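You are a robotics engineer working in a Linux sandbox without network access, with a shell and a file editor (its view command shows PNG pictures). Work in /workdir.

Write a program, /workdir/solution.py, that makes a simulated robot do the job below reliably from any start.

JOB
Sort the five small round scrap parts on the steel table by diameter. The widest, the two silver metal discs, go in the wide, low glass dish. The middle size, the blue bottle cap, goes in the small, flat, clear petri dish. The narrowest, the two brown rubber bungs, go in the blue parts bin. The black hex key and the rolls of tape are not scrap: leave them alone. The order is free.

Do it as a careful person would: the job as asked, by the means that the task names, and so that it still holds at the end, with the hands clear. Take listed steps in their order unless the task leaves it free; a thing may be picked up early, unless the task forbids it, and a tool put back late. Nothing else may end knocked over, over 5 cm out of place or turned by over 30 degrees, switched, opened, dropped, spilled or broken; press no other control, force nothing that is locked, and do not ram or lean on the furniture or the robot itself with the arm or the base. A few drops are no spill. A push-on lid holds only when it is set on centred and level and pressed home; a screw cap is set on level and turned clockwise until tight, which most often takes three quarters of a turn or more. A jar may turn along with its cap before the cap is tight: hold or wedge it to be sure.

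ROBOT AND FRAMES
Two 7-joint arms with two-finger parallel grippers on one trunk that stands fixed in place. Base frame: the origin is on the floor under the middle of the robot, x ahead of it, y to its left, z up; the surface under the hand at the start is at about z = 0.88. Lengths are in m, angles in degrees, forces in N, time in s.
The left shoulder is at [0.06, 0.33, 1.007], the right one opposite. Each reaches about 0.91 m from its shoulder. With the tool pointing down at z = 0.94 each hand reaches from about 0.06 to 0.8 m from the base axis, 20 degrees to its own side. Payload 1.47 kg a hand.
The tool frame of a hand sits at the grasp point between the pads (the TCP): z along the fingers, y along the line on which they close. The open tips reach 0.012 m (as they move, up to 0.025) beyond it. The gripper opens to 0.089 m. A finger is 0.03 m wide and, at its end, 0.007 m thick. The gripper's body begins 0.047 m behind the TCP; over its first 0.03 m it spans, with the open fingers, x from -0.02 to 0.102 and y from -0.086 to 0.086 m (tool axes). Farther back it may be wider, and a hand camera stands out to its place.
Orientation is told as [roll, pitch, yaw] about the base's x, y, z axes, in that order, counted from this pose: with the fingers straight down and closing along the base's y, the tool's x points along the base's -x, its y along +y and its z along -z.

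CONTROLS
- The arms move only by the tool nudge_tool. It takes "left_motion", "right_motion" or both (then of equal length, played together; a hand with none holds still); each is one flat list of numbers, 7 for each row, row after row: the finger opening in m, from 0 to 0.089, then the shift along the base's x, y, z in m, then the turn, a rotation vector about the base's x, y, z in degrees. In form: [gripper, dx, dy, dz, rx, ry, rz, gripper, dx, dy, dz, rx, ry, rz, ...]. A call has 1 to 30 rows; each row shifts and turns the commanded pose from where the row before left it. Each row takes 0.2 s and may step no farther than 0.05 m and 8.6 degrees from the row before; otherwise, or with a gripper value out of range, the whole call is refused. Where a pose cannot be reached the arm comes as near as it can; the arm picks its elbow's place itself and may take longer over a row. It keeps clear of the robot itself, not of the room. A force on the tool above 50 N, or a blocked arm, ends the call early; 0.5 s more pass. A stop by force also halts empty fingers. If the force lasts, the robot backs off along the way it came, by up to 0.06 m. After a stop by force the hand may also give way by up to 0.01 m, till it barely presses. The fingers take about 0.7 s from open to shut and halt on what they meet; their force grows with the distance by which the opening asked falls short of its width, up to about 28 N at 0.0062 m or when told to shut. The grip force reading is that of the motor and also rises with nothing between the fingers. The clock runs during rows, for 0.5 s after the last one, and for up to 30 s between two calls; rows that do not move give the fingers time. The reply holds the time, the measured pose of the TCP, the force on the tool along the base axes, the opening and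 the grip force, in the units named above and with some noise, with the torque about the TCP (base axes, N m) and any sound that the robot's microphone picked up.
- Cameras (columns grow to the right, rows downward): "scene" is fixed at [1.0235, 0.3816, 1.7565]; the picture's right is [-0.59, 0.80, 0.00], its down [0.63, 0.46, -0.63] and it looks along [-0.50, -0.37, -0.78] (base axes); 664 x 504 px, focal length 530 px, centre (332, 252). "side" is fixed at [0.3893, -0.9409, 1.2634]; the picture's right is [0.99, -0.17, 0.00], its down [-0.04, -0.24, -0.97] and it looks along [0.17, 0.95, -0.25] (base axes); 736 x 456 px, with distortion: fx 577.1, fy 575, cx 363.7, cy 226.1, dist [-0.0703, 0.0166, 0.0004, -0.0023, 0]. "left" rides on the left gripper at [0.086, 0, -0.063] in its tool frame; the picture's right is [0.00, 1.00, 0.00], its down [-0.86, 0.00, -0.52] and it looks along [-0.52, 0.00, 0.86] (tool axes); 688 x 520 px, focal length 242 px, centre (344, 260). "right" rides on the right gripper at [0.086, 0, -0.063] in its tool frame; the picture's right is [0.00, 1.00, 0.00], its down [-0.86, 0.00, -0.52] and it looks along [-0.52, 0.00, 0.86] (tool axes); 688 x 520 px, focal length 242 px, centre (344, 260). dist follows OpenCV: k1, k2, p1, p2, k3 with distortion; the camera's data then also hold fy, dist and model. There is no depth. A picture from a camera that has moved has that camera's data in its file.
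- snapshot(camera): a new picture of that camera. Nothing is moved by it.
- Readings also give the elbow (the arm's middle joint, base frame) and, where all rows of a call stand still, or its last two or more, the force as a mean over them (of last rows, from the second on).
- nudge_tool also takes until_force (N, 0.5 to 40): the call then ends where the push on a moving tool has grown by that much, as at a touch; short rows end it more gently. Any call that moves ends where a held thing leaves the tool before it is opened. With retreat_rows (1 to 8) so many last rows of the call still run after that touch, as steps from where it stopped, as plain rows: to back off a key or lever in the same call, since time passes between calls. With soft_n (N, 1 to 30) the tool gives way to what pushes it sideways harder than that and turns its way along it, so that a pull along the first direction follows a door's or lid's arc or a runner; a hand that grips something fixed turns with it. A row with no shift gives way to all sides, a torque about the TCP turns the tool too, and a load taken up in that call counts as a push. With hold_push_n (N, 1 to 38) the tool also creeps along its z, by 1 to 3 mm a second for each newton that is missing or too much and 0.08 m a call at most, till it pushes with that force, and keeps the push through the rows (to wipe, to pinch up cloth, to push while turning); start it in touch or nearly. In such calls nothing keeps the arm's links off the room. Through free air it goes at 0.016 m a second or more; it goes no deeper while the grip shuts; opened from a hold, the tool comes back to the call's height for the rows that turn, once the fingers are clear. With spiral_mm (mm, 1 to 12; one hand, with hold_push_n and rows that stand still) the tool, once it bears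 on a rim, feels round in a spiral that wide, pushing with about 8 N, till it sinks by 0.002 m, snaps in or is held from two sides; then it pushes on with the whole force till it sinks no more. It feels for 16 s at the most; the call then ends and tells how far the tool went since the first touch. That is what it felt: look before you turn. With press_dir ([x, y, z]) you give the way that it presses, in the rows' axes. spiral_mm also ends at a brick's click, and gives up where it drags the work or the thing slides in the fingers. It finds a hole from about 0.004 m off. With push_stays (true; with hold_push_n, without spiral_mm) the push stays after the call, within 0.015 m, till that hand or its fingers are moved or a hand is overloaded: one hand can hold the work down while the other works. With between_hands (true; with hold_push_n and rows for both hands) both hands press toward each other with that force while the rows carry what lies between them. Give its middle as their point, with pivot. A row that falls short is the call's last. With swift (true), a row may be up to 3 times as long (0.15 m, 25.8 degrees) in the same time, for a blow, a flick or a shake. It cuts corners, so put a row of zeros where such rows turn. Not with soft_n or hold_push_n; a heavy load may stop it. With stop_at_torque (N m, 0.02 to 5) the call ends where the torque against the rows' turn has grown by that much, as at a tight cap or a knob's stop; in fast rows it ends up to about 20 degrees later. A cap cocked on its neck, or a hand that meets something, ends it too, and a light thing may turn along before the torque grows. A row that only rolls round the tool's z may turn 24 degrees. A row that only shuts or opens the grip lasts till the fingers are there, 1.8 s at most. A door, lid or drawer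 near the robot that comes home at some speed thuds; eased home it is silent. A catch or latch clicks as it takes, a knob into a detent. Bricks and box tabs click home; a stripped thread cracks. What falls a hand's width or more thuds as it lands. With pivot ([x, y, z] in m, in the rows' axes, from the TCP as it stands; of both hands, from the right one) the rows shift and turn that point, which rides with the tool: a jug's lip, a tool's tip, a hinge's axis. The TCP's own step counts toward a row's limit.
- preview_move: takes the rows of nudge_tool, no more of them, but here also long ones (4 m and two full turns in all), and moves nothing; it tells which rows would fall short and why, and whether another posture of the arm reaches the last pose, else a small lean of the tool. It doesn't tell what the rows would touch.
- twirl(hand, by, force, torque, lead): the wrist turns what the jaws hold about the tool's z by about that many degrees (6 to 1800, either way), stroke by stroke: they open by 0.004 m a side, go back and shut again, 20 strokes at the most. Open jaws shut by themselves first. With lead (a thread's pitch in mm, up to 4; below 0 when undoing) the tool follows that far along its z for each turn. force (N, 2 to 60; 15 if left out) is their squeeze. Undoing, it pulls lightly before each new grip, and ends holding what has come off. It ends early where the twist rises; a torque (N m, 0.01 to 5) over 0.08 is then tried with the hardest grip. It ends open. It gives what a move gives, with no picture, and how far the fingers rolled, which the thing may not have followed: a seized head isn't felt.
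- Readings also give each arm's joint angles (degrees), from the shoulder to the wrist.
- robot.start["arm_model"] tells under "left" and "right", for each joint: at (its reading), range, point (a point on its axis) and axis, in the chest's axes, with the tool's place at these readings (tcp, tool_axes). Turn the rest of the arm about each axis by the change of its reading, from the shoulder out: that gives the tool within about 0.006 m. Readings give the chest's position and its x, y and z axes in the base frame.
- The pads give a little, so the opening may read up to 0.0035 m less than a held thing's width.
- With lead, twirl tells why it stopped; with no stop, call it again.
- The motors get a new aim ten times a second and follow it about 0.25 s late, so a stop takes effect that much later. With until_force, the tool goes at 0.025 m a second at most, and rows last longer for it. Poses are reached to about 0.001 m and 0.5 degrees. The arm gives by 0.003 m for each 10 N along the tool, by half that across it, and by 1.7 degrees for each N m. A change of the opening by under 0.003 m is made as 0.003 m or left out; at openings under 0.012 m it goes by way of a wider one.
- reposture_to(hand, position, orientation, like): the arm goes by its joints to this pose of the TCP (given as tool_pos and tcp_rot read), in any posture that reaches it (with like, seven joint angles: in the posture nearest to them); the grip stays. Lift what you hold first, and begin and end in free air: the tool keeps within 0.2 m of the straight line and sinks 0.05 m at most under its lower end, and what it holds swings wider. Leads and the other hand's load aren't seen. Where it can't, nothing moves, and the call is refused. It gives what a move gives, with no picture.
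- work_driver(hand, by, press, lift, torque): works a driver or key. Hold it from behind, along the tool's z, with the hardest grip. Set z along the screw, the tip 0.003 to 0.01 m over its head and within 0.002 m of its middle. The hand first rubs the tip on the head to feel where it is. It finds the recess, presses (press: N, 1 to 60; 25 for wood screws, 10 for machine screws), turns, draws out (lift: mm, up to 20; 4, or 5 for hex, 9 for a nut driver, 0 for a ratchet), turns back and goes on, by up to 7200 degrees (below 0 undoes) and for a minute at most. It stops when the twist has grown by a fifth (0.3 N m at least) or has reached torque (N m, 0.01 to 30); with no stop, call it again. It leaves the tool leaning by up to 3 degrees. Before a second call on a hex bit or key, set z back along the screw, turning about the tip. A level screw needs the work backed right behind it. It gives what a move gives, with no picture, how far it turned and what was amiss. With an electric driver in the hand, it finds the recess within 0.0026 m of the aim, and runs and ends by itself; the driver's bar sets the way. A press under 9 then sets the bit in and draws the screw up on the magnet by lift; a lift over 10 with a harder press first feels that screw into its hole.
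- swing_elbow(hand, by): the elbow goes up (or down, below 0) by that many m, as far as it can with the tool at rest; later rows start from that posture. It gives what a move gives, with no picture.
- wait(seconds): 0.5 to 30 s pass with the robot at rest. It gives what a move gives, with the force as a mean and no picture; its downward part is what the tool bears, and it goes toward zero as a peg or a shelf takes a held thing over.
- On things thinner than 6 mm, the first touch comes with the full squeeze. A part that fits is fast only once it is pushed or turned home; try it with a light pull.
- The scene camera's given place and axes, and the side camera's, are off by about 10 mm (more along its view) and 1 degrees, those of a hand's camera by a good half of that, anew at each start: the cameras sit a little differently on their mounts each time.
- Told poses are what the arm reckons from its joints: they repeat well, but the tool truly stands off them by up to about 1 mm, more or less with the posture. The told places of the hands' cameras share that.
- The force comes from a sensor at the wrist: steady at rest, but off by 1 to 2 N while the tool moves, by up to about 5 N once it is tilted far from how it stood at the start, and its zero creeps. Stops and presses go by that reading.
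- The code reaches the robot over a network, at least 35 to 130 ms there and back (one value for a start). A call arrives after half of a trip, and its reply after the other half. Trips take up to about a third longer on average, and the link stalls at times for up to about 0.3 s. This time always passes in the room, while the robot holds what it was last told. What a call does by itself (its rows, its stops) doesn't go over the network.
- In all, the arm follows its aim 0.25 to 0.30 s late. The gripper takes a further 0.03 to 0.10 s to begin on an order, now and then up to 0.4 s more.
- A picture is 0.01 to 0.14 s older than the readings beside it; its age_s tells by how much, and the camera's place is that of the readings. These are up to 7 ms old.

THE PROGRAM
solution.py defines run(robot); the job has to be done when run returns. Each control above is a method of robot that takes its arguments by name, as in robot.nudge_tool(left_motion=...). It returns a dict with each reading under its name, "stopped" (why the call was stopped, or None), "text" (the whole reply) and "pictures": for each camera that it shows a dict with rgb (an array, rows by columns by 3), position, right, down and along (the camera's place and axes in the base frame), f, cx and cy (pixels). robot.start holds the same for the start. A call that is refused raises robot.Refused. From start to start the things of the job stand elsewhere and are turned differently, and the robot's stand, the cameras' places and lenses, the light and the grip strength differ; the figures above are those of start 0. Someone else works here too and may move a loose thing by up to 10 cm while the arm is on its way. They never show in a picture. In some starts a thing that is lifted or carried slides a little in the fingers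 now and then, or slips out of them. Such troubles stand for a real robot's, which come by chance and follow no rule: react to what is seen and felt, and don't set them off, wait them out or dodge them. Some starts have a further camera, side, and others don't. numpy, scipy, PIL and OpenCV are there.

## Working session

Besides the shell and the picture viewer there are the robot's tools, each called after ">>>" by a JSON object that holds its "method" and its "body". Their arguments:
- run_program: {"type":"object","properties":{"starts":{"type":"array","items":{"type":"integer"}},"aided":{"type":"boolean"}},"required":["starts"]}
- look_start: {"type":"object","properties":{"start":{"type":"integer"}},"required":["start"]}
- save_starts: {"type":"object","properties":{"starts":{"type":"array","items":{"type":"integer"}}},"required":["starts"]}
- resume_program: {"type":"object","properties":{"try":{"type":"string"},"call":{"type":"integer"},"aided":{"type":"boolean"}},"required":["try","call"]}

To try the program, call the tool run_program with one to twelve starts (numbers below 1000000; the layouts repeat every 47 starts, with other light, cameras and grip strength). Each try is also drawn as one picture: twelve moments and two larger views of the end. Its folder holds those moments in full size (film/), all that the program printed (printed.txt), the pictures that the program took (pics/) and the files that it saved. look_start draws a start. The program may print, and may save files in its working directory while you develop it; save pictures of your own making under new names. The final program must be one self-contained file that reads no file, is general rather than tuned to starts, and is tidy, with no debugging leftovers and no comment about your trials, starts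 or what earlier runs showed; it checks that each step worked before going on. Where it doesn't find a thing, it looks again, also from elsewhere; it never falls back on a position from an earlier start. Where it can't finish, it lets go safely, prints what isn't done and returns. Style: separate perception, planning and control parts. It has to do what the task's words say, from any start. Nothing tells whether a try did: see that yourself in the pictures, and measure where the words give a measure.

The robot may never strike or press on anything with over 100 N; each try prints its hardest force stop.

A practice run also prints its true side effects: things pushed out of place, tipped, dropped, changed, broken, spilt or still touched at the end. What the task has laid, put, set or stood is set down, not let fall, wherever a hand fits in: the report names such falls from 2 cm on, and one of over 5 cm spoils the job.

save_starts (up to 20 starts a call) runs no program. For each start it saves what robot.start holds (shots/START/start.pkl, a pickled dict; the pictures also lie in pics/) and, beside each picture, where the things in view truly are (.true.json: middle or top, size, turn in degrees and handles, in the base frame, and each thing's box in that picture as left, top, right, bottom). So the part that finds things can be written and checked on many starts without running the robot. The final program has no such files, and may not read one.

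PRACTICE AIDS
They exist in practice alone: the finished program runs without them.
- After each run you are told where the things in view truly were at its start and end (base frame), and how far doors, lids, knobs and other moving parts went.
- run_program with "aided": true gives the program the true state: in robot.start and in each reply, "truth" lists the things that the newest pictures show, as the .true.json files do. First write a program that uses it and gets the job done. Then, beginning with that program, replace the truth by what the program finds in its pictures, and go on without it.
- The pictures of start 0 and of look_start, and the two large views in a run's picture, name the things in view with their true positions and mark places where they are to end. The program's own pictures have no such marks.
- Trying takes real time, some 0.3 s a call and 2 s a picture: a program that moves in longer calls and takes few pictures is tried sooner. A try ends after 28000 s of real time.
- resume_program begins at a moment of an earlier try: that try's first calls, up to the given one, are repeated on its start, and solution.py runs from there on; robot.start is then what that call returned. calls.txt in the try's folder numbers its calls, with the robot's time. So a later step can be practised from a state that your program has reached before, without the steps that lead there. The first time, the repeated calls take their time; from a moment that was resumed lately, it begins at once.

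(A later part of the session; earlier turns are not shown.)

```bash
cd /workdir/dev; cat src/20_planning.py | sed -n 1,400p
```

```text
# ======================================================================================
# Planning
# ======================================================================================
#
# A tool pose is (x, y, z, roll, pitch, lean). Roll turns the camera's side away from the line
# from the shoulder, pitch tips the fingers toward the camera's side, lean tips them sideways.

X, Y, Z, ROLL, PITCH, LEAN = range(6)
FINGERS_DOWN = np.diag([1.0, -1.0, -1.0])
WRIST_BACK, WRIST_OFFSET = 0.247, 0.076   # from the TCP to the wrist's centre
WRIST_REACH = 0.6445                      # from the shoulder to there, with the elbow still bent
MIN_ELBOW = 34 * DEG
JOINT_MARGIN = 8 * DEG
MAX_ROLL = 155 * DEG

TOUCH_MARGIN, TOUCH_COMFORT = 0.003, 0.014    # hand to things, on a slow approach
LINK_MARGIN, LINK_COMFORT = 0.008, 0.035      # arm to things
TRAVEL_MARGIN, TRAVEL_COMFORT = 0.012, 0.030  # hand to things, on the way
SWING_MARGIN = 0.03                           # hand to things, while the elbow swings
LAST_STRETCH = 0.015                          # every approach ends with this much straight down
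BLOCKED = 100.0                               # costs from here on mean "can't be done"


def tightness(clearance, margin, comfort):
    """Cost of a clearance: none when it is comfortable, BLOCKED when it is under the margin."""
    short = np.maximum(comfort - clearance, 0) / (comfort - margin)
    return np.where(short > 1, BLOCKED + 10 * short, 3 * short ** 2)


class Arm:
    """Kinematics and body of one arm. Joint angles and poses come in batches."""

    def __init__(self, start, side):
        model, chest = start["arm_model"][side], np.array(start["chest axes"]).T
        origin = np.array(start["chest position"])
        self.side, self.mirror = side, 1 if side == "left" else -1
        self.limits = np.radians(model["range"])
        self.points = np.array(model["point"]) @ chest.T + origin
        self.axes = np.array(model["axis"]) @ chest.T
        self.axes /= np.linalg.norm(self.axes, axis=1, keepdims=True)
        turn, shift = (frame[0] for frame in self.frames(-np.radians([model["at"]])))
        self.points = np.einsum("jab,jb->ja", turn, self.points) + shift
        self.axes = np.einsum("jab,jb->ja", turn, self.axes)
        self.tcp = turn[6] @ (chest @ model["tcp"] + origin) + shift[6]
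        self.tcp_axes = Rotation.from_matrix(turn[6] @ chest @ np.array(model["tool_axes"]).T).as_matrix()
        self.shoulder = self.points[0]
        links = [(joint, *sphere) for joint, a, b, radius in LINKS for sphere in chain(a, b, radius, 0.035)]
        self.link_joints = np.array([link[0] for link in links])
        self.link_spheres = np.array([link[1:] for link in links]) * [1, self.mirror, 1, 1] + [*self.shoulder, 0]

    def frames(self, q):
        """Rotation and shift of everything beyond each joint."""
        turns, shifts = np.empty((len(q), 7, 3, 3)), np.empty((len(q), 7, 3))
        turn, shift = np.eye(3), np.zeros(3)
        for j, (axis, point) in enumerate(zip(self.axes, self.points)):
            cross, angle = np.cross(np.eye(3), axis), q[:, j, None, None]
            step = np.eye(3) + np.sin(angle) * cross + (1 - np.cos(angle)) * (cross @ cross)
            shift = shift + (turn @ (point - step @ point)[..., None])[..., 0]
            turn = turn @ step
            turns[:, j], shifts[:, j] = turn, shift
        return turns, shifts

    def tool(self, q):
        """TCP, tool axes and Jacobian."""
        turns, shifts = self.frames(q)
        position = turns[:, 6] @ self.tcp + shifts[:, 6]
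        axes = np.einsum("njab,jb->nja", turns, self.axes)
        points = np.einsum("njab,jb->nja", turns, self.points) + shifts
        jacobian = np.concatenate([np.cross(axes, position[:, None] - points), axes], 2).transpose(0, 2, 1)
        return position, turns[:, 6] @ self.tcp_axes, jacobian

    def links(self, q):
        """The links as spheres."""
        turns, shifts = (frame[:, self.link_joints] for frame in self.frames(q))
        centres = np.einsum("nsab,sb->nsa", turns, self.link_spheres[:, :3]) + shifts
        return np.concatenate([centres, np.broadcast_to(self.link_spheres[:, 3:], centres.shape[:2] + (1,))], 2)

    def elbow(self, q):
        turns, shifts = self.frames(q)
        return turns[:, 3] @ self.points[3] + shifts[:, 3]

    def bearing(self, position):
        return np.arctan2(position[..., Y] - self.shoulder[Y], position[..., X] - self.shoulder[X])

    def rotation(self, pose):
        angles = np.stack([self.bearing(pose) + pose[..., ROLL], -pose[..., PITCH], pose[..., LEAN]], -1)
        matrices = Rotation.from_euler("ZYX", angles.reshape(-1, 3)).as_matrix() @ FINGERS_DOWN
        return matrices.reshape(pose.shape[:-1] + (3, 3))

    def pose(self, position, rotation, q):
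        yaw, pitch, lean = Rotation.from_matrix(rotation @ FINGERS_DOWN).as_euler("ZYX")
        last_joint = self.mirror * q[6]
        return np.array([*position, last_joint + wrap(yaw - self.bearing(position) - last_joint), -pitch, lean])

    def stretch(self, pose):
        """The least distance from the shoulder at which the wrist can hold these poses."""
        along = self.rotation(pose)[..., 2]
        offset = self.shoulder - pose[..., :3] + WRIST_BACK * along
        axial = np.sum(offset * along, -1)
        return np.hypot(axial, np.linalg.norm(offset - axial[..., None] * along, axis=-1) - WRIST_OFFSET)

    def pulled_in(self, pose):
        """The pose, drawn toward the shoulder until it is in easy reach."""
        pose = pose.copy()
        inward = (self.shoulder - pose[:3])[:2] / np.linalg.norm((self.shoulder - pose[:3])[:2])
        for _ in range(4):
            wrist = pose[:3] - WRIST_BACK * self.rotation(pose)[:, 2]
            room = (self.shoulder - wrist)[:2] @ inward - 0.2
            pose[:2] += inward * max(min(1.1 * (self.stretch(pose) - WRIST_REACH + 0.015), room), 0)
        return pose

    def solve(self, q, pose, rounds):
        """Joint angles for poses by the least joint motion from q, and how far they miss."""
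        rotation = self.rotation(pose)
        for remaining in range(rounds, -1, -1):
            position, axes, jacobian = self.tool(q)
            turn = Rotation.from_matrix(rotation @ axes.transpose(0, 2, 1)).as_rotvec()
            error = np.concatenate([pose[..., :3] - position, turn], 1)
            if remaining:
                gram = jacobian @ jacobian.transpose(0, 2, 1) + 2e-5 * np.eye(6)
                step = (jacobian.transpose(0, 2, 1) @ np.linalg.solve(gram, error[..., None]))[..., 0]
                q = q + step * np.minimum(1, 0.3 / (np.abs(step).max(1, keepdims=True) + 1e-9))
                q[:, 3] = np.maximum(q[:, 3], MIN_ELBOW - 5 * DEG)
        return q, np.linalg.norm(error, axis=1)

    def follow(self, q, paths):
        """The postures the arm takes by itself along paths of poses, and where it can't follow."""
        postures, failed = [], []
        for poses in paths.transpose(1, 0, 2):
            q, miss = self.solve(q, poses, 3)
            postures.append(q)
            failed.append((miss > 0.003) | self.strained(q))
        return np.stack(postures, 1), np.stack(failed, 1)

    def swings(self, q, pose, direction):
        """The postures, step by step, as the elbow swings round with the tool at rest, and where it can't."""
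        postures, failed = [], []
        heading = np.linalg.svd(self.tool(q)[2])[2][:, -1] * direction[:, None]
        for _ in range(12):
            free = np.linalg.svd(self.tool(q)[2])[2][:, -1]
            heading = free * np.sign(np.sum(free * heading, axis=1, keepdims=True))
            q, miss = self.solve(q + 0.32 * heading, pose, 2)
            postures.append(q)
            failed.append((miss > 0.003) | self.strained(q))
        return np.stack(postures, 1), np.stack(failed, 1)

    @staticmethod
    def whirl(postures):
        """How far the shoulder has spun, along paths, where its first and third axes nearly line up.

        There it is hard to foretell to which side the elbow will go.
        """
        steps = np.diff(postures[..., 0] - postures[..., 2], axis=1, prepend=postures[:, :1, 0] - postures[:, :1, 2])
        return np.cumsum(np.abs(steps) / 2 * (np.abs(postures[..., 1]) < 0.3), axis=1)

    def strained(self, q):
        room = np.minimum(q - self.limits[:, 0], self.limits[:, 1] - q).min(1)
        return (room < JOINT_MARGIN) | (q[:, 3] < MIN_ELBOW)

    def postures(self, pose, swivel):
        """Postures for poses, with the elbow swung out of the upright plane by about `swivel`."""
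        bend = np.arccos(np.clip(self.stretch(pose) / 0.649, 0, 1))
        q = np.stack([-self.mirror * self.bearing(pose), 1.2 - bend, swivel, 0.4 + 2 * bend, -swivel,
                      np.full(len(pose), 1.0), self.mirror * pose[:, ROLL]], 1)
        return self.solve(q, pose, 18)[0]


class Room:
    """The space taken to be clear of furniture: over the job, where the arms began, and in between."""
    NORMALS = rotation_z(np.arange(0, 2 * np.pi, 12 * DEG))[:, :2, X]

    def __init__(self, first_body, shoulders, area):
        self.table_limits = np.max(area @ self.NORMALS.T, axis=0)
        self.limits = np.vstack([first_body[:, :2] @ self.NORMALS.T + first_body[:, 3:],
                                 shoulders[:, :2] @ self.NORMALS.T + 0.105, self.table_limits + 0.14]).max(0)

    def trespass_cost(self, spheres):
        """Cost of each set of spheres sticking out into the unknown."""
        excess = np.max(spheres[..., :2] @ self.NORMALS.T + spheres[..., 3:] - self.limits, axis=(-1, -2))
        return 35 * np.maximum(excess, 0)

    def fall_cost(self, points):
        """Cost per metre of carrying a part at these points: high up, or where there may be no table under it."""
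        beyond = np.max(points[..., :2] @ self.NORMALS.T - self.table_limits, axis=-1)
        return 25 * (points[..., Z] - TABLE) + 100 * np.maximum(beyond, 0)


@dataclass
class Obstacles:
    """What one arm has to keep clear of. `bumps` holds its links as they stood whenever it ran into something."""
    things: list
    clutter: Clutter
    room: Room
    robot_spheres: np.ndarray
    bumps: list

    def __post_init__(self):
        self.robot = cKDTree(self.robot_spheres[:, :3])
        self.robot_radii = np.append(self.robot_spheres[:, 3], 0.0)

    def without(self, *things):
        return replace(self, things=[thing for thing in self.things if thing not in things])

    def clearance(self, spheres, table=True):
        """The least gap between any obstacle and each set of spheres."""
        points, radii = spheres[..., :3].reshape(-1, 3), spheres[..., 3].ravel()
        distance = self.clutter.distance(points)
        if table:
            distance = np.minimum(distance, points[:, Z] - TABLE)
        for thing in self.things:
            near = np.flatnonzero(points[:, Z] - radii < thing.floor + height_of(thing.kind) + 0.06)
            near = near[np.abs(points[near, :2] - thing.xy).max(1) - radii[near] < radius_of(thing.kind) + 0.05]
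            distance[near] = np.minimum(distance[near], thing.distance(points[near]))
        large = np.flatnonzero(radii > 0.02)
        gap, index = self.robot.query(points[large], distance_upper_bound=0.2)
        distance[large] = np.minimum(distance[large], gap - self.robot_radii[index] - 0.02)
        return (distance - radii).reshape(spheres.shape[:-1]).min(-1)


@dataclass
class Load:
    """A part as it sits in the fingers, in the tool frame."""
    kind: str
    centre: np.ndarray
    axis: np.ndarray
    width: float
    pitch: float

    def spheres(self):
        across = np.linalg.svd(self.axis[None])[2][1:]
        spheres = []
        for radius, height in RINGS[self.kind][::2 if self.kind == "disc" else 1]:
            level = np.clip(height, 0.004, height_of(self.kind) - 0.004) - height_of(self.kind) / 2
            for angle in np.arange(10) * np.pi / 5:
                rim = (radius - 0.004) * (np.cos(angle) * across[0] + np.sin(angle) * across[1])
                spheres.append((*(self.centre + level * self.axis + rim), 0.005))
        return np.array(spheres)


@dataclass
class Goal:
    """A pose for the tool, the way in from the hover above it, and a posture that suits both."""
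    final: np.ndarray
    hover: np.ndarray
    gap: float
    cost: float
    drop: float = 0.0
    posture: np.ndarray = None   # at the hover
    entry_cost: float = 0.0      # the share of the cost that is due to the way in

    def approach(self):
        """The corners of the way from the hover to the final pose."""
        above = self.final + min(LAST_STRETCH, self.hover[Z] - self.final[Z]) * np.eye(6)[Z]
        return np.array([self.hover, above, self.final])

    def shifted(self, xy):
        shift = np.array([*xy, 0, 0, 0, 0])
        return replace(self, final=self.final + shift, hover=self.hover + shift)


@dataclass
class Route:
    """Poses to pass through on the way to a goal's hover, perhaps with a swing of the elbow between."""
    goal: Goal
    cost: float
    before: np.ndarray
    swing: np.ndarray = ()   # postures for the last pose of `before`
    after: np.ndarray = ()


def path_progress(corners):
    """Distance along a path of poses, with turns counted by how far they move the hand."""
    steps = np.linalg.norm(np.diff(corners, axis=0) * [1, 1, 1, 0.12, 0.2, 0.2], axis=1)
    return np.concatenate([[0], np.cumsum(steps + 1e-9)])


def resample(corners, count):
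    progress = path_progress(corners)
    return np.stack([np.interp(np.linspace(0, progress[-1], count), progress, c) for c in corners.T], 1)


# How each upright part is taken: its width there, and the heights of the fingertips and of the grip.
GRIPS = {"disc": (0.024, 0.0085, 0.016), "cap": (0.047, 0.012, 0.019), "bung": (0.033, 0.011, 0.018)}
RELEASE = {"disc": 0.016, "cap": 0.008, "bung": 0.012}   # how much wider the fingers open to let go
SET_TILT = {"disc": 20 * DEG, "cap": 4 * DEG, "bung": 70 * DEG}   # how far a part may lean as it is set down
PITCHES = (-35 * DEG, 64 * DEG)
# Where the bin can be held: a wall's middle, its direction, and the usable length to either side.
BIN_HOLDS = np.array([(0.073, 0, np.pi / 2, 0.088), (-0.073, 0, np.pi / 2, 0.088), (0, 0.112, 0, 0.042)])
BIN_HOLD_GAP = 0.040


@dataclass
class Planner:
    """Finds goals and routes for one arm among the present obstacles."""
    arm: Arm
    obstacles: Obstacles
    pose: np.ndarray
    posture: np.ndarray
    loaded: bool
    seed: int

    def __post_init__(self):
        self.random = np.random.default_rng(self.seed)

    def without(self, *things):
        return replace(self, obstacles=self.obstacles.without(*things))

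    def supposing(self, thing, moved):
        """The planner as it will be once a thing has been moved."""
        things = [moved if other is thing else other for other in self.obstacles.things]
        return replace(self, obstacles=replace(self.obstacles, things=things))

    # ---- clearances

    def hand_clearance(self, poses, spheres, table=True):
        return self.obstacles.clearance(carry_spheres(spheres, poses[..., :3], self.arm.rotation(poses)), table)

    def link_checks(self, postures):
        """The arm's clearance from the obstacles, from past bumps and from itself, and the cost of its trespass."""
        q = postures.reshape(-1, 7)
        links, upper = self.arm.links(q), self.arm.link_joints == 1
        hand = carry_spheres(np.array([(0, 0, 0, 0.05), (0, 0, -0.08, 0.08), (0.09, 0, -0.08, 0.02),
                                       (0, 0, -0.17, 0.05), (0, 0, -0.26, 0.05)]), *self.arm.tool(q)[:2])
        gaps = np.linalg.norm(hand[:, :, None, :3] - links[:, None, upper, :3], axis=-1)
        own = (gaps - hand[:, :, None, 3] - links[:, None, upper, 3]).min((1, 2))
        bumps = [np.linalg.norm(links - bump, axis=-1).max(1) - 0.05 for bump in self.obstacles.bumps]
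        clearance = np.min([self.obstacles.clearance(links[:, ~upper]), own, *bumps], axis=0)
        trespass = self.obstacles.room.trespass_cost(np.concatenate([links[:, ~upper], hand], 1))
        return clearance.reshape(postures.shape[:-1]), trespass.reshape(postures.shape[:-1])

    def link_cost(self, postures, margin=LINK_MARGIN):
        clearance, trespass = self.link_checks(postures)
        return tightness(clearance, margin, LINK_COMFORT) + trespass

    def approach_cost(self, postures, goals, spheres, backward=False):
        """Cost of the way between hovers and final poses from these postures, and the postures at its end."""
        paths = np.array([resample(goal.approach(), 14)[::-1 if backward else 1] for goal in goals])
        postures, failed = self.arm.follow(postures, paths)
        cost = self.link_cost(postures).max(1)
        cost += tightness(self.hand_clearance(paths, spheres, table=False).min(1), TOUCH_MARGIN, TOUCH_COMFORT)
        return cost + BLOCKED * failed.any(1), postures[:, -1]

    # ---- goals

    def search(self, realise, low, high, gap, spheres, rise, count, spreads=(0.08, 0.03)):
        """The best goals over a box of settings, by sampling and sampling again round the best.

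        `realise` turns settings into final poses, costs and drops. The last setting slants the
        way in from the vertical (0) to the tool's axis (1).
        """
        low, high = np.array(low), np.array(high)
        settings = np.clip(self.random.uniform(low - 0.05 * (high - low), high, (count, len(low))), low, high)
        for spread in (*spreads, 0):
            final, cost, drop = realise(settings)
            cost = cost + tightness(WRIST_REACH - self.arm.stretch(final), 0, 0.02) / 2
            cost += 0.1 * np.abs(final[:, ROLL] - self.pose[ROLL]) + 0.1 * final[:, ROLL] ** 2
            keep = np.argsort(cost)[:count // 3]
            touch = tightness(self.hand_clearance(final[keep], spheres, False), TOUCH_MARGIN, TOUCH_COMFORT)
            keep = keep[np.argsort(cost[keep] + touch)[:160]]
            hover, way_cost = self.hovers(final[keep], settings[keep, -1], drop[keep], spheres, rise)
            total = cost[keep] + way_cost
            order = self.varied(np.argsort(total), (settings[keep] - low) / (high - low + 1e-9), max(1.5 * spread, 0.03))
            best = keep[order]
            if spread:
                noise = self.random.normal(size=(40, len(best), len(low))) * spread * (high - low)
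                noise[0] = 0
                settings = np.clip(settings[best] + noise, low, high).reshape(-1, len(low))
                count = len(settings)
        goals = [Goal(final[i], hover[k], gap, cost[i], drop[i]) for i, k in zip(best, order) if total[k] < BLOCKED]
        return self.with_postures(goals, spheres)

    @staticmethod
    def varied(order, settings, spacing, count=24):
        """The first entries of `order`, leaving out those nearly alike an earlier one."""
        chosen = [order[0]]
        for index in order[1:]:
            if len(chosen) < count and np.abs(settings[index] - settings[chosen])[:, :-1].max(1).min() > spacing:
                chosen.append(index)
        return np.array(chosen)

    def hovers(self, final, slant, drop, spheres, rise):
        """The lowest free hover, at least `rise` above the floor's level, and the cost of the way down."""
        way = UP * (1 - slant[:, None]) - self.arm.rotation(final)[..., 2] * slant[:, None]
        way[:, :2] /= np.maximum(way[:, 2:], 0.4)
        heights = np.array([0, LAST_STRETCH, 0.03, 0.05, 0.07, 0.09, 0.11, 0.13, 0.15, 0.18, 0.21])
        poses = np.repeat(final[:, None], len(heights), 1)
        poses[..., :2] += way[:, None, :2] * np.maximum(heights - LAST_STRETCH, 0)[:, None]
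        poses[..., Z] += heights
        poses[..., ROLL] += wrap(self.arm.bearing(final)[:, None] - self.arm.bearing(poses))
        clearance = self.hand_clearance(poses, spheres, table=False)
        free = (heights + drop[:, None] >= rise - 1e-6) & (clearance > TRAVEL_MARGIN + 0.008)
        level, rows = free.argmax(1), np.arange(len(final))
        on_way = np.arange(len(heights)) <= level[:, None]
        cost = tightness(np.where(on_way, clearance, 1).min(1), TOUCH_MARGIN, TOUCH_COMFORT)
        cost += BLOCKED * (~free.any(1) | (self.arm.stretch(poses[rows, level]) > WRIST_REACH))
        return poses[rows, level], cost + 2 * heights[level]

    def with_postures(self, goals, spheres):
```

```bash
cd /workdir/dev; cat src/20_planning.py | sed -n 400,742p
```

```text
    def with_postures(self, goals, spheres):
        """Those goals that the whole arm can take, each with its best posture, cheapest first."""
        if not goals:
            return []
        swivels = np.radians([0, -25, 25, -55, 55, -90, 90, -125, 125])
        many = [goal for goal in goals for _ in swivels]
        postures = self.arm.postures(np.array([goal.final for goal in many]), np.tile(swivels, len(goals)))
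        cost, postures = self.approach_cost(postures, many, spheres, backward=True)
        cost = cost.reshape(len(goals), -1) + 0.3 * swivels ** 2
        postures = postures.reshape(len(goals), -1, 7)
        goals = [replace(goal, cost=goal.cost + c.min(), posture=q[c.argmin()], entry_cost=c.min())
                 for goal, c, q in zip(goals, cost, postures)]
        return sorted((goal for goal in goals if goal.cost < BLOCKED), key=lambda goal: goal.cost)

    def grasps(self, part, pitches=PITCHES):
        """Goals for taking a part; the fingers close level and stay off its support."""
        width, tip_height, grip_height = GRIPS[part.kind]
        middle = part.centre
        if part.tilt:
            width, tip_height = 2 * radius_of(part.kind), 0.005
            if part.kind == "disc":
                middle = middle - 0.007 * part.axis
            grip_height = max(middle[Z] - part.floor, 0.015)
        lying = 0 < part.tilt < np.pi
        bearing = self.arm.bearing(middle)

        def realise(settings):
            roll, pitch = settings[:, 0], settings[:, 1] * (np.abs(settings[:, 1]) > 4 * DEG)
            sine, cosine = np.sin(np.abs(pitch)) + 1e-9, np.cos(pitch)
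            # The part's axis is to halve the pad's level chord at the height of the grip.
            rise = min(grip_height - tip_height, 0.009)
            chord = (-rise * sine / cosine + np.minimum(rise * cosine / sine, 2 * FINGER_HALF_WIDTH / cosine
                                                        - rise * sine / cosine)) / 2
            ahead = np.where(pitch < 0, -1, 1) * (FINGER_HALF_WIDTH * cosine - tip_reach(width) * sine - chord)
            final = np.zeros((len(settings), 6))
            final[:, :2] = middle[:2] + ahead[:, None] * np.stack([np.cos(bearing + roll), np.sin(bearing + roll)], 1)
            final[:, Z] = part.floor + tip_height + tip_reach(width) * cosine + FINGER_HALF_WIDTH * sine
            final[:, ROLL], final[:, PITCH] = roll + wrap(bearing - self.arm.bearing(final)), pitch
            cost = 2.5 * pitch ** 2 + 0.5 * np.abs(pitch) + self.table_cost(final, spheres, part.floor)
            if lying:
                cost += np.minimum(80 * np.sin(bearing + roll - part.yaw) ** 2, 12)
            return final, cost, np.zeros(len(settings))

        goals = []
        for extra, penalty in ((0.026, 0.0), (0.016, 1.0)):
            if not goals or goals[0].cost > 2.5:
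                gap = min(width + extra, OPEN)
                spheres = hand_spheres(gap)
                low, high = (-MAX_ROLL, pitches[0], 0), (MAX_ROLL, pitches[1], 1)
                found = self.search(realise, low, high, gap, spheres, 0.07, 1500)
                goals = sorted(goals + [replace(g, cost=g.cost + penalty) for g in found], key=lambda g: g.cost)
        return goals

    def table_cost(self, poses, spheres, floor):
        """Cost of the hand coming near the floor under it; the fingertips may come nearest."""
        heights = poses[:, Z, None] + self.arm.rotation(poses)[:, 2] @ spheres[:, :3].T - spheres[:, 3] - floor
        tips = spheres[:, 3] < 0.007
        return (tightness(heights[:, ~tips].min(1), 0.005, TOUCH_COMFORT)
                + tightness(heights[:, tips].min(1), 0.002, 0.004))

    def load(self, part, goal):
        """How a part will sit in the fingers after this grasp."""
        rotation = self.arm.rotation(goal.final)
        width = 2 * radius_of(part.kind) if part.tilt else GRIPS[part.kind][0]
        return Load(part.kind, (part.centre - goal.final[:3]) @ rotation, part.axis @ rotation, width, goal.final[PITCH])

    def places(self, load, middle, half, floor, rise, spot_cost, tilt_limit, max_drop=0.0):
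        """Goals for setting a load down within `half` of `middle`, on a floor at that height."""
        gap = load.width + RELEASE[load.kind]
        hand = hand_spheres(gap)
        spheres = np.vstack([hand, load.spheres()])

        def realise(settings):
            x, y, drop, roll, pitch, lean = settings[:, :6].T
            drop = np.maximum(drop, 0)
            final = np.stack([x, y, np.zeros_like(x), roll, pitch, lean], 1)
            rotation, bearing = self.arm.rotation(final), self.arm.bearing(final)
            final[:, Z] = floor + drop + depth_below_centre(load.kind, rotation[:, 2] @ load.axis)
            final[:, :3] -= rotation @ load.centre
            final[:, ROLL] += wrap(bearing - self.arm.bearing(final))
            tilt = np.hypot(pitch - load.pitch, lean)
            cost = spot_cost(settings[:, :2]) + 2 * (drop > 0) + 250 * drop + self.table_cost(final, hand, floor)
            return final, cost + 0.5 * tilt + 2 * (tilt / tilt_limit) ** 2 + 0.5 * pitch ** 2, drop

        lean = tilt_limit * 0.7 if tilt_limit > 30 * DEG else 0.0
        low = (*(middle - half), -max_drop / 2, -MAX_ROLL, max(load.pitch - tilt_limit, -55 * DEG), -lean, 0)
        high = (*(middle + half), max_drop, MAX_ROLL, min(load.pitch + tilt_limit, 68 * DEG), lean, 1)
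        if max_drop:
            return self.search(realise, low, high, gap, spheres, rise, 12000, (0.14, 0.1, 0.07, 0.05, 0.03, 0.02, 0.01))
        return self.search(realise, low, high, gap, spheres, rise, 3000)

    def places_in(self, load, container):
        """Goals for setting a load down in a container, away from its walls. The first disc leaves room beside it."""
        radius, across = radius_of(load.kind), rotation_z(self.arm.bearing(container.xy))[:2, Y]
        first_disc = container.kind == "dish" and not container.contents(self.obstacles.things)

        def spot_cost(xy):
            crowding = first_disc * ramp(np.abs((xy - container.xy) @ across), radius + 0.007, 0.0)
            return tightness(container.inset(xy) - radius, 0.006, 0.018) + 12 * crowding

        half = 0.0 if container.kind == "petri" else radius_of(container.kind) - radius - 0.01
        return self.places(load, container.xy, half, TABLE + FLOOR,
                           max(height_of(container.kind) + 0.02, 0.07), spot_cost, SET_TILT[load.kind],
                           0.09 if container.kind == "bin" else 0.0)

    def spots(self, load, area, spot_cost):
        """Goals for setting a load down on free table among the points of `area`."""
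        hull = Delaunay(area, qhull_options="QJ")

        def total_cost(xy):
            probes = np.column_stack([xy, np.full(len(xy), TABLE + 0.005), np.full(len(xy), radius_of(load.kind))])
            covered = [thing.inset(xy) > -0.01 for thing in self.obstacles.things if thing.kind in WALL]
            return (tightness(self.obstacles.clearance(probes[:, None], table=False), 0.015, 0.07) + spot_cost(xy)
                    + BLOCKED * np.any([hull.find_simplex(xy) < 0, *covered], axis=0))

        low, high = area.min(0), area.max(0)
        return self.places(load, (low + high) / 2, (high - low) / 2, TABLE, 0.07, total_cost,
                           min(SET_TILT[load.kind], 6 * DEG))

    def standing_goals(self, poses, costs, spheres):
        """Goals for staying at one of these poses in free air."""
        costs = costs + tightness(self.hand_clearance(poses, spheres), 0.03, 0.06)
        costs += tightness(WRIST_REACH - self.arm.stretch(poses), 0, 0.03)
        order = np.argsort(costs + np.minimum(self.link_cost(self.arm.postures(poses, np.zeros(len(poses)))), 5))
        goals = [Goal(poses[i], poses[i], OPEN, costs[i]) for i in order[:16] if costs[i] < BLOCKED]
        return self.with_postures(goals, spheres)

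    def rests(self, toward, spheres):
        """Goals for waiting high up, best on the arm's own side, with the camera on the table."""
        bearing = self.arm.mirror * np.clip(self.arm.mirror * self.arm.bearing(toward), -5 * DEG, 100 * DEG)
        options = np.array(list(itertools.product((0.39, 0.33, 0.45), (0, -0.3, 0.3, -0.6, 0.6), (0.47, 0.53, 0.41),
                                                  np.radians([50, 35, 20]), (1.0, 0.4))))
        reach, turn, height, pitch, facing = options.T
        roll = facing * np.clip(wrap(self.arm.bearing(toward) - bearing - turn), -0.7, 0.7)
        poses = np.column_stack([self.arm.shoulder[X] + reach * np.cos(bearing + turn),
                                 self.arm.shoulder[Y] + reach * np.sin(bearing + turn), TABLE + height,
                                 roll, pitch, np.zeros(len(roll))])
        return self.standing_goals(poses, np.abs(options - options[0]) @ [5, 2, 6, 1.5, 0.3], spheres)

    def views(self, xy, spheres):
        """Goals for looking closely at a place on the table, as steeply as the arm can."""
        options = itertools.product((0.17, 0.24, 0.32), np.radians([0, -60, 60, -130, 130]), np.radians([10, 30, 50]))
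        distance, roll, pitch = np.array(list(options)).T
        poses = np.column_stack([np.tile([*xy, TABLE], (len(roll), 1)), roll, pitch, np.zeros(len(roll))])
        bearing = self.arm.bearing(poses)
        poses[:, :3] -= distance[:, None] * self.arm.rotation(poses)[..., 2]
        poses[:, ROLL] += wrap(bearing - self.arm.bearing(poses))
        return self.standing_goals(poses, 4 * distance + 2 * pitch + 0.2 * np.abs(roll - self.pose[ROLL]), spheres)

    # ---- sliding the bin, where it stands too far off for a hand to get down into it

    def slide_cost(self, box, xy, yaw, margin=0.001):
        """Cost of the things in the way of sliding the bin to each of these places."""
        corners = np.array([(-1, -1), (1, -1), (1, 1), (-1, 1), (-1, -1)]) * BIN_HALF
        outline = np.array([sphere for a, b in zip(corners, corners[1:])
                            for sphere in chain((*a, 0.004), (*b, 0.004), 0.0, 0.02)[1:]])
        shares = np.linspace(0, 1, 9)
        places = box.xy + (xy - box.xy)[:, None] * shares[:, None]
        places = np.concatenate([places, np.full((*places.shape[:2], 1), TABLE)], -1)
        turns = rotation_z((box.yaw + np.outer(wrap(yaw - box.yaw), shares)).ravel()).reshape(len(xy), -1, 3, 3)
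        others = self.obstacles.without(box, *box.contents(self.obstacles.things))
        clearance = others.clearance(carry_spheres(outline, places, turns)[..., None, :], table=False)
        clearance[clearance >= clearance[:, :1] - 0.001] = 1.0
        return tightness(clearance.min((1, 2)), margin, 0.035)

    def bin_places(self, box, settings, cost, margin, spacing):
        """The best few of the (x, y, yaw) settings to which the bin has a free way."""
        keep = np.concatenate([np.argsort(cost)[:1000], np.argsort(cost)[1000:9000:8]])
        settings, cost = settings[keep], cost[keep] + self.slide_cost(box, settings[keep, :2], settings[keep, 2], margin)
        order = self.varied(np.argsort(cost), np.column_stack([settings * [1, 1, 0.12], cost]), spacing, 6)
        return [replace(box, xy=settings[i, :2], yaw=settings[i, 2]) for i in order if cost[i] < BLOCKED]

    def bin_places_in_reach(self, box, shoulders, parts):
        """Places where an arm can get down into the bin and that leave room round the parts, the best first."""
        changes = self.random.uniform(-1, 1, (30000, 3)) * (0.17, 0.17, 50 * DEG)
        settings = changes + [*box.xy, box.yaw]
        offset = settings[:, None, :2] - shoulders[:, :2]
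        crosswise = np.cos(np.arctan2(offset[..., Y], offset[..., X]) - settings[:, 2:]) ** 2
        too_far = (np.linalg.norm(offset, axis=-1) + 0.1 * crosswise).min(1) - 0.79
        cost = 70 * np.maximum(too_far, 0) + 10 * np.linalg.norm(changes[:, :2], axis=1) + np.abs(changes[:, 2])
        for part in parts:
            offset = np.einsum("na,nab->nb", part.xy - settings[:, :2], rotation_z(settings[:, 2])[:, :2, :2])
            cost += 30 * np.maximum(0.10 - box_distance(offset, (0, 0), BIN_HALF), 0)
        return self.bin_places(box, settings, cost, 0.012, 0.03)

    def bin_places_near(self, box, place):
        """Places for the bin at or next to the given one."""
        changes = self.random.normal(size=(1000, 3)) * (0.008, 0.008, 3 * DEG)
        changes[0] = 0
        cost = 300 * np.linalg.norm(changes * [1, 1, 0.12], axis=1)
        return self.bin_places(box, changes + [*place.xy, place.yaw], cost, 0.001, 0.008)

    def slid(self, poses, box, target, share=1.0):
        """Where poses that ride with the bin are after a share of its slide to the target."""
        turn = share * wrap(target.yaw - box.yaw)
        moved = poses.copy()
        moved[..., :2] = box.xy + share * (target.xy - box.xy) + (poses[..., :2] - box.xy) @ rotation_z(turn)[:2, :2].T
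        moved[..., ROLL] += turn + wrap(self.arm.bearing(poses) - self.arm.bearing(moved))
        return moved

    def slide_path(self, goal, box, target):
        return np.array([self.slid(goal.final, box, target, share) for share in np.linspace(0, 1, 7)])

    def bin_holds(self, box, target):
        """Goals for pinching the bin's rim so that it can be slid to the target and let go there."""
        spheres = hand_spheres(BIN_HOLD_GAP)

        def realise(settings):
            choice, along, pitch = settings[:, :3].T
            choice = np.minimum(choice.astype(int), 2 * len(BIN_HOLDS) - 1)
            x, y, direction, half = BIN_HOLDS[choice // 2].T
            local = np.stack([x + along * half * np.cos(direction), y + along * half * np.sin(direction)], 1)
            direction = direction + box.yaw + np.pi * (choice % 2)
            final = np.zeros((len(settings), 6))
            final[:, :2] = box.xy + local @ rotation_z(box.yaw)[:2, :2].T
            final[:, Z], final[:, PITCH] = TABLE + BIN_HEIGHT - 0.022, pitch
            final[:, ROLL] = wrap(direction - self.arm.bearing(final))
            final[:, :3] -= tip_reach(0.005) * self.arm.rotation(final)[..., 2]
            final[:, ROLL] = wrap(direction - self.arm.bearing(final))
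            end = self.slid(final, box, target)
            cost = pitch ** 2 + 0.5 * along ** 2 + 0.5 * (choice >= 4)
            cost += tightness(WRIST_REACH - self.arm.stretch(end), 0.005, 0.03)
            cost += BLOCKED * (np.maximum(np.abs(final[:, ROLL]), np.abs(end[:, ROLL])) > MAX_ROLL)
            return final, cost, np.zeros(len(settings))

        goals = self.search(realise, (0, -1, -50 * DEG, 0.75), (2 * len(BIN_HOLDS), 1, 70 * DEG, 1),
                            BIN_HOLD_GAP, spheres, 0.05, 3000)
        if not goals:
            return []
        paths = np.array([resample(np.vstack([goal.approach(), self.slide_path(goal, box, target),
                                              self.slid(goal.approach()[::-1], box, target)]), 30) for goal in goals])
        postures, failed = self.arm.follow(np.array([goal.posture for goal in goals]), paths)
        others = self.without(box)
        clear = (others.link_cost(postures).max(1) < 6) & (others.hand_clearance(paths, spheres).min(1) > LINK_MARGIN)
        return [goal for goal, fits in zip(goals, clear & ~failed.any(1)) if fits]

    # ---- routes

    def candidate_paths(self, hover, detours):
        """Paths from the present pose: straight, and over the top at several heights, or by random detours."""
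        paths = [np.array([self.pose, hover])]
        low, top = sorted((self.pose[Z], hover[Z]))
        for level in (top, top + 0.04, top + 0.09, top + 0.16, (low + top) / 2, low + 0.06):
            ends = [self.arm.pulled_in(np.array([*pose[:2], level, *pose[3:]])) if level > pose[Z] else pose
                    for pose in (self.pose, hover)]
            paths.append(np.array([self.pose, *ends, hover]))
        if abs(hover[ROLL] - self.pose[ROLL]) > 50 * DEG:   # rolled with the fingers down, the wrist stays over the tool
            ends = [self.pose + share * (hover - self.pose) for share in (0.25, 0.75)]
            ends = [np.array([*end[:2], top, pose[ROLL], 0, 0]) for end, pose in zip(ends, (self.pose, hover))]
            paths.append(np.array([self.pose, *map(self.arm.pulled_in, ends), hover]))
        if self.loaded and hover[Z] > self.pose[Z] + 0.02:   # a load stays low till it has to rise
            for share in (0.3, 0.45, 0.6, 0.75):
                via = self.pose + share * (hover - self.pose)
                ends = [self.arm.pulled_in(np.array([*via[:2], level, *via[3:]])) for level in (low, top)]
                paths.append(np.array([self.pose, *ends, hover]))
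        if not detours:
            return paths
        detoured = []
        for index in self.random.integers(1, len(paths), detours):
            path = paths[index]
            via = path[1] + self.random.uniform(0.1, 0.9) * (path[2] - path[1])
            via += self.random.normal(size=6) * (0.12, 0.12, 0.05, 0.2, 0.15, 0)
            detoured.append(np.insert(path, 2, self.arm.pulled_in(via), axis=0))
        return detoured

    def route(self, goals, spheres, entry_cost=None, may_swing=True):
        """The best route to one of the goals, or None.

        `spheres` is the hand as it travels; `entry_cost` judges the way on from the hover, like approach_cost.
        """
        entry_cost = entry_cost or partial(self.approach_cost, spheres=spheres)
        best = None
        for first, detours in ((0, 0), (0, 25), (3, 0), (6, 0), (3, 25), (9, 0), (0, 80)):
            options = [(goal, path) for goal in goals[first:first + 3]
                       for path in self.candidate_paths(goal.hover, detours)]
            route = options and self.best_route(options, spheres, entry_cost, may_swing)
            if route and (not best or route.cost < best.cost):
                best = route
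            if best and (detours or first or best.cost < goals[0].cost + 2.5):
                break
        return best

    def best_route(self, options, spheres, entry_cost, may_swing):
        """The cheapest of the (goal, path) options, with a swing of the elbow on the way if that helps."""
        shares = np.linspace(0, 1, 40)
        paths = np.array([resample(corners, len(shares)) for _, corners in options])
        lengths = np.array([path_progress(corners)[-1] for _, corners in options])
        leaving = np.outer(lengths, shares) < 0.15

        def along(clearance, margin, comfort, now, leaving):
            """Cost at each sample. A tight spot in which the arm already stands may be left."""
            excused = leaving & (clearance > now - 0.003)
            return tightness(np.where(excused, np.maximum(clearance, margin + 0.002), clearance), margin, comfort)

        hand = self.hand_clearance(paths, spheres)
        base = along(hand, TRAVEL_MARGIN, TRAVEL_COMFORT, hand[0, 0], leaving).max(1) + 1.5 * lengths
        base += [goal.cost - goal.entry_cost + 0.05 * len(corners) for goal, corners in options]
        if self.loaded:
            falls = lengths * self.obstacles.room.fall_cost(paths).mean(1)
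            base += falls - falls.min()
        index = np.argsort(base)[:20]
        index = index[base[index] < BLOCKED]
        if not len(index):
            return None
        links_now = self.link_checks(self.posture[None])[0][0]

        def arm_costs(index, postures, poses):
            """The postures along poses, the arm's cost at each, and the cost of the last one at the goal."""
            postures, failed = self.arm.follow(postures, poses)
            clearance, trespass = self.link_checks(postures)
            cost = along(clearance, LINK_MARGIN, LINK_COMFORT, links_now, leaving[index]) + trespass
            cost += 6 * np.maximum(self.arm.whirl(postures) - 0.17, 0)
            goals = [options[i][0] for i in index]
            planned = np.array([goal.posture for goal in goals])
            strain = 10 * np.sum((self.arm.elbow(postures[:, -1]) - self.arm.elbow(planned)) ** 2, axis=1)
            entry = entry_cost(postures[:, -1], goals)[0]
            return postures, cost + BLOCKED * (failed & ~leaving[index]), entry + strain

        postures, way_cost, end_cost = arm_costs(index, np.tile(self.posture, (len(index), 1)), paths[index])
        total = base[index] + way_cost.max(1) + end_cost
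        route = Route(options[index[total.argmin()]][0], total.min(), options[index[total.argmin()]][1])
        so_far = np.maximum.accumulate(way_cost, axis=1)
        stops = [(k, sample) for k in range(len(index)) for sample in (0, 8, 16, 24, 32, 39)
                 if hand[index[k], sample] > SWING_MARGIN and so_far[k, sample] < BLOCKED][:12]
        if may_swing and stops and (way_cost.max(1) + end_cost)[total.argmin()] > options[0][0].entry_cost + 1.2:
            k, sample = np.repeat(np.array(stops), 2, axis=0).T
            swings, failed = self.arm.swings(postures[k, sample], paths[index[k], sample], np.tile([-1, 1], len(stops)))
            swing_cost = self.link_cost(swings, min(2 * LINK_MARGIN, links_now))
            swing_cost = np.maximum.accumulate(swing_cost + BLOCKED * failed, axis=1)
            row, step = np.nonzero((swing_cost < BLOCKED) & (np.arange(swings.shape[1]) % 2 == 1))
            k, sample = k[row], sample[row]
            if len(row):
                rest = paths[index[k][:, None], np.maximum(np.arange(len(shares)), sample[:, None])]
                _, way_cost, end_cost = arm_costs(index[k], swings[row, step], rest)
                way_cost = np.max([way_cost.max(1), so_far[k, sample], swing_cost[row, step]], axis=0)
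                total = base[index[k]] + way_cost + end_cost + 0.6 + 0.03 * step
                best = total.argmin()
                if total[best] < route.cost:
                    (goal, corners), pose = options[index[k[best]]], rest[best, 0]
                    passed = path_progress(corners) < lengths[index[k[best]]] * shares[sample[best]]
                    route = Route(goal, total[best], np.vstack([corners[passed], pose]),
                                  swings[row[best], :step[best] + 1], np.vstack([pose, corners[~passed]]))
        return route if route.cost < BLOCKED else None
```

View /workdir/runs/014_start13/film.png

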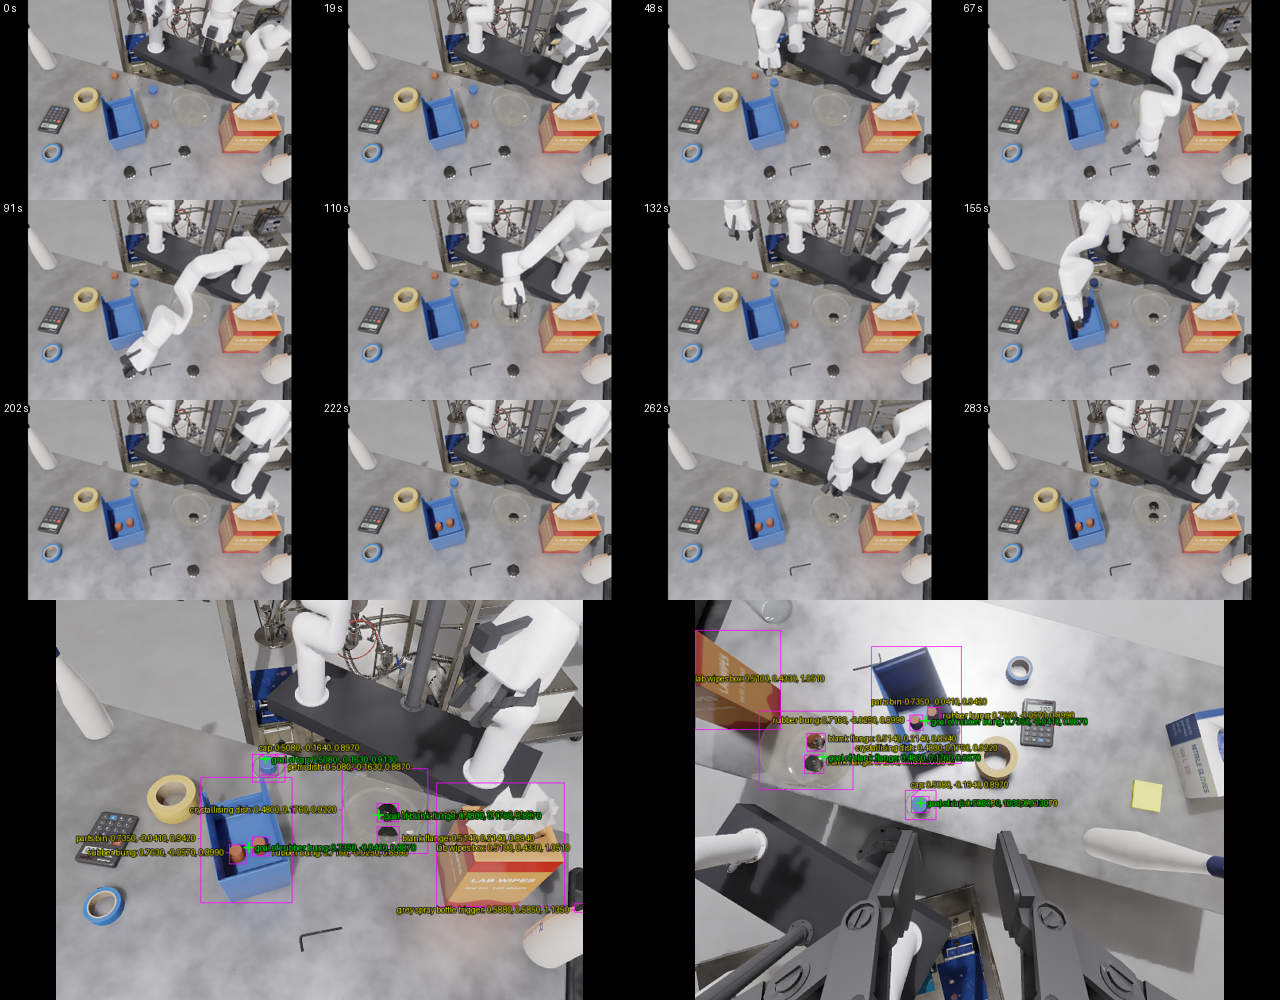

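```bash
cd /workdir/runs; sed -n 140,290p 014_start13/trace.txt | grep -v "^  #" | cut -c1-200; cd ../dev; cat maps.py; cat rp.py
```

```text
  seen bung(0.654,0.075) *petri(0.508,-0.163) *bin(0.734,-0.042,322,0) dish(0.481,0.176) *cap(0.509,-0.163) *disc(0.741,0.334) disc(0.514,0.213)
set_down right goal c0.5 d0 [ 0.754 -0.063  0.924] [-51.   7.  15.] 0.884 cpu 35
enter goal c0.5 d0 [ 0.754 -0.063  0.924] [-51.   7.  15.] cpu 35
  seen bung(0.654,0.075) *petri(0.508,-0.163) *bin(0.735,-0.042,321,0) dish(0.481,0.176) *cap(0.509,-0.164) *disc(0.740,0.334) disc(0.514,0.213) *bung(0.763,-0.057)
sort bung(0.654,0.075) cpu 35
search  cpu 35
best_transfer bung(0.654,0.075) bin(0.735,-0.042,321,0) cpu 35
  -> ('right', np.float64(1.5), 0, 21)
take right bung(0.654,0.075) 0.367 cpu 36
  seen *bung(0.654,0.076) *petri(0.508,-0.162) *bin(0.734,-0.041,322,0) *dish(0.481,0.176) *cap(0.508,-0.164) *disc(0.740,0.334) *disc(0.515,0.213) *bung(0.763,-0.057)
enter goal c0.6 d0 [0.652 0.075 0.919] [-24.  19.   0.] cpu 37
search  cpu 37
  seen *petri(0.508,-0.162) *bin(0.736,-0.041,321,0) dish(0.481,0.176) *cap(0.508,-0.163) disc(0.740,0.334) disc(0.515,0.213) *bung(0.763,-0.057)
set_down right goal c0.8 d0 [ 0.708 -0.03   0.927] [ 97.  17. -16.] 0.884 cpu 38
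enter goal c0.8 d0 [ 0.708 -0.03   0.927] [ 97.  17. -16.] cpu 38
  seen *petri(0.508,-0.163) *bin(0.736,-0.040,321,0) dish(0.481,0.176) *cap(0.508,-0.163) disc(0.740,0.334) disc(0.515,0.213) *bung(0.764,-0.057) *bung(0.717,-0.025)
sort disc(0.740,0.334) cpu 38
search  cpu 38
best_transfer disc(0.740,0.334) dish(0.481,0.176) cpu 38
  -> None
hand_over disc(0.740,0.334)  cpu 40
look_closely [0.74  0.334] cpu 41
  seen petri(0.508,-0.163) bin(0.736,-0.040,321,0) *dish(0.481,0.176) *cap(0.508,-0.163) *disc(0.740,0.335) disc(0.515,0.213) bung(0.764,-0.057) bung(0.717,-0.025)
Trouble: no hand can get at the disc.
recover cpu 42
  seen petri(0.508,-0.163) bin(0.736,-0.040,321,0) *dish(0.481,0.176) *cap(0.508,-0.163) *disc(0.740,0.335) disc(0.515,0.213) bung(0.764,-0.057) bung(0.717,-0.025)
survey cpu 42
  seen *petri(0.508,-0.163) *bin(0.735,-0.041,321,0) *dish(0.481,0.176) *cap(0.508,-0.164) *disc(0.740,0.334) *disc(0.514,0.213) *bung(0.763,-0.058) *bung(0.716,-0.026)
sort disc(0.740,0.334) cpu 46
search  cpu 46
best_transfer disc(0.740,0.334) dish(0.481,0.176) cpu 46
  -> None
hand_over disc(0.740,0.334)  cpu 47
look_closely [0.74  0.334] cpu 48
  seen petri(0.508,-0.163) bin(0.735,-0.041,321,0) *dish(0.481,0.176) *cap(0.508,-0.164) *disc(0.740,0.335) disc(0.514,0.213) bung(0.763,-0.058) bung(0.716,-0.026)
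Trouble: no hand can get at the disc.
recover cpu 49
  seen petri(0.508,-0.163) bin(0.735,-0.041,321,0) *dish(0.481,0.176) *cap(0.508,-0.163) *disc(0.740,0.335) disc(0.514,0.213) bung(0.763,-0.058) bung(0.716,-0.026)
survey cpu 49
  seen *petri(0.508,-0.163) *bin(0.735,-0.041,322,0) *dish(0.481,0.175) *cap(0.508,-0.164) *disc(0.740,0.334) *disc(0.514,0.212) *bung(0.763,-0.058) *bung(0.716,-0.026)
sort disc(0.740,0.334) cpu 52
search  cpu 52
best_transfer disc(0.740,0.334) dish(0.481,0.175) cpu 52
  -> None
hand_over disc(0.740,0.334)  cpu 54
look_closely [0.74  0.334] cpu 55
  seen petri(0.508,-0.163) bin(0.735,-0.041,322,0) *dish(0.481,0.175) *cap(0.508,-0.163) *disc(0.740,0.335) disc(0.514,0.212) bung(0.763,-0.058) bung(0.716,-0.026)
Trouble: no hand can get at the disc.
recover cpu 55
  seen petri(0.508,-0.163) bin(0.735,-0.041,322,0) *dish(0.481,0.175) *cap(0.508,-0.163) *disc(0.740,0.335) disc(0.514,0.212) bung(0.763,-0.058) bung(0.716,-0.026)
survey cpu 56
  seen *petri(0.508,-0.163) *bin(0.735,-0.042,322,0) *dish(0.481,0.175) *cap(0.509,-0.164) *disc(0.740,0.335) *disc(0.514,0.212) *bung(0.763,-0.058) *bung(0.716,-0.026)
sort disc(0.740,0.335) cpu 59
search  cpu 59
best_transfer disc(0.740,0.335) dish(0.481,0.175) cpu 59
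  -> ('left', np.float64(2.9), 0, 0)
take left disc(0.740,0.335) -0.0 cpu 60
swing  cpu 61
  seen petri(0.508,-0.163) bin(0.735,-0.042,322,0) *dish(0.481,0.175) cap(0.509,-0.164) *disc(0.740,0.335) disc(0.514,0.212) bung(0.763,-0.058) bung(0.716,-0.026)
enter goal c2.1 d0 [0.74  0.335 0.913] [-21.   0.   0.] cpu 62
search  cpu 62
  seen petri(0.508,-0.163) bin(0.735,-0.042,322,0) *dish(0.480,0.175) cap(0.509,-0.164) *disc(0.513,0.213) bung(0.763,-0.058) bung(0.716,-0.026)
set_down left goal c0.1 d0 [0.453 0.18  0.918] [ 7. -2.  0.] 0.884 cpu 63
enter goal c0.1 d0 [0.453 0.18  0.918] [ 7. -2.  0.] cpu 63
  seen petri(0.508,-0.163) bin(0.735,-0.042,322,0) *dish(0.480,0.175) cap(0.509,-0.164) *disc(0.513,0.213) bung(0.763,-0.058) bung(0.716,-0.026) *disc(0.453,0.180)
survey cpu 63
swing  cpu 64
  seen *petri(0.509,-0.163) *bin(0.735,-0.042,322,0) *dish(0.480,0.175) *cap(0.509,-0.164) *disc(0.514,0.212) *bung(0.763,-0.058) *bung(0.716,-0.026) *disc(0.454,0.180)
All five parts are sorted.
calls 155 t 282 cpu 68 take 6 hand_over 4 look_closely 4 recover 5 swing 4
from pdev import *
import re
ims=[]
for f in sys.argv[1:]:
    calls,M=pickle.load(open('/workdir/runs/%s/calls.pkl'%f,'rb')); L,st=readlog('/workdir/runs/%s/log.pkl'%f)
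    for k in (1,-1):
        h=M[min(k,len(M)-1)].astype(np.float32); im=cv2.applyColorMap(np.where(h>0,40+215*np.sqrt(np.clip(h/.4,0,1)),0).astype(np.uint8),cv2.COLORMAP_TURBO)[...,::-1].copy(); im[h==0]=235
        im=cv2.resize(im,None,fx=2,fy=2,interpolation=0); px=lambda xy:((np.asarray(xy)-S.WORKSPACE[0])/.004+1)[...,::-1].astype(np.int32)
        T=[e for e in L if e[0]=='scene'][0 if k==1 else -1][3]
        for t in things(T or []):
            for p in px((t.centre+S.outline(t).mean(1))[:,:2]): cv2.circle(im,tuple(p.tolist()),1,(0,0,0),-1)
        for y in(.33,-.33): cv2.circle(im,tuple(px((.06,y)).tolist()),8,(255,0,255),-1)
        ims.append(label(im,f+' %d'%k))
save('a.png',grid(ims,4))
# exact replay of a recorded try through the current code, up to a call
from pdev import *
class Stop(Exception): pass
class Replay:
    class Refused(Exception): pass
    def __init__(s,run,upto):
        s.L,st=readlog('/workdir/runs/%s/log.pkl'%run); s.calls,_=pickle.load(open('/workdir/runs/%s/calls.pkl'%run,'rb')); s.n=0; s.upto=upto
        s.start=dict(st); s.start['pictures']={e[0]:e[1] for e in s.L[:s.calls[0][3]]}
    def __getattr__(s,name):
        def g(**k):
            if s.n>=s.upto: raise Stop()
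            nm,kk,r,i=s.calls[s.n]; s.n+=1
            if nm!=name: print('diverged at',s.n,nm,name); raise Stop()
            r=dict(r)
            if nm=='snapshot': r['pictures']={s.L[i][0]:s.L[i][1]}
            return r
        return g
def state(run,upto):
    r=Replay(run,upto); s=S.Sorter(r)
    try: s.work()
    except Stop: pass
    return s,r
```

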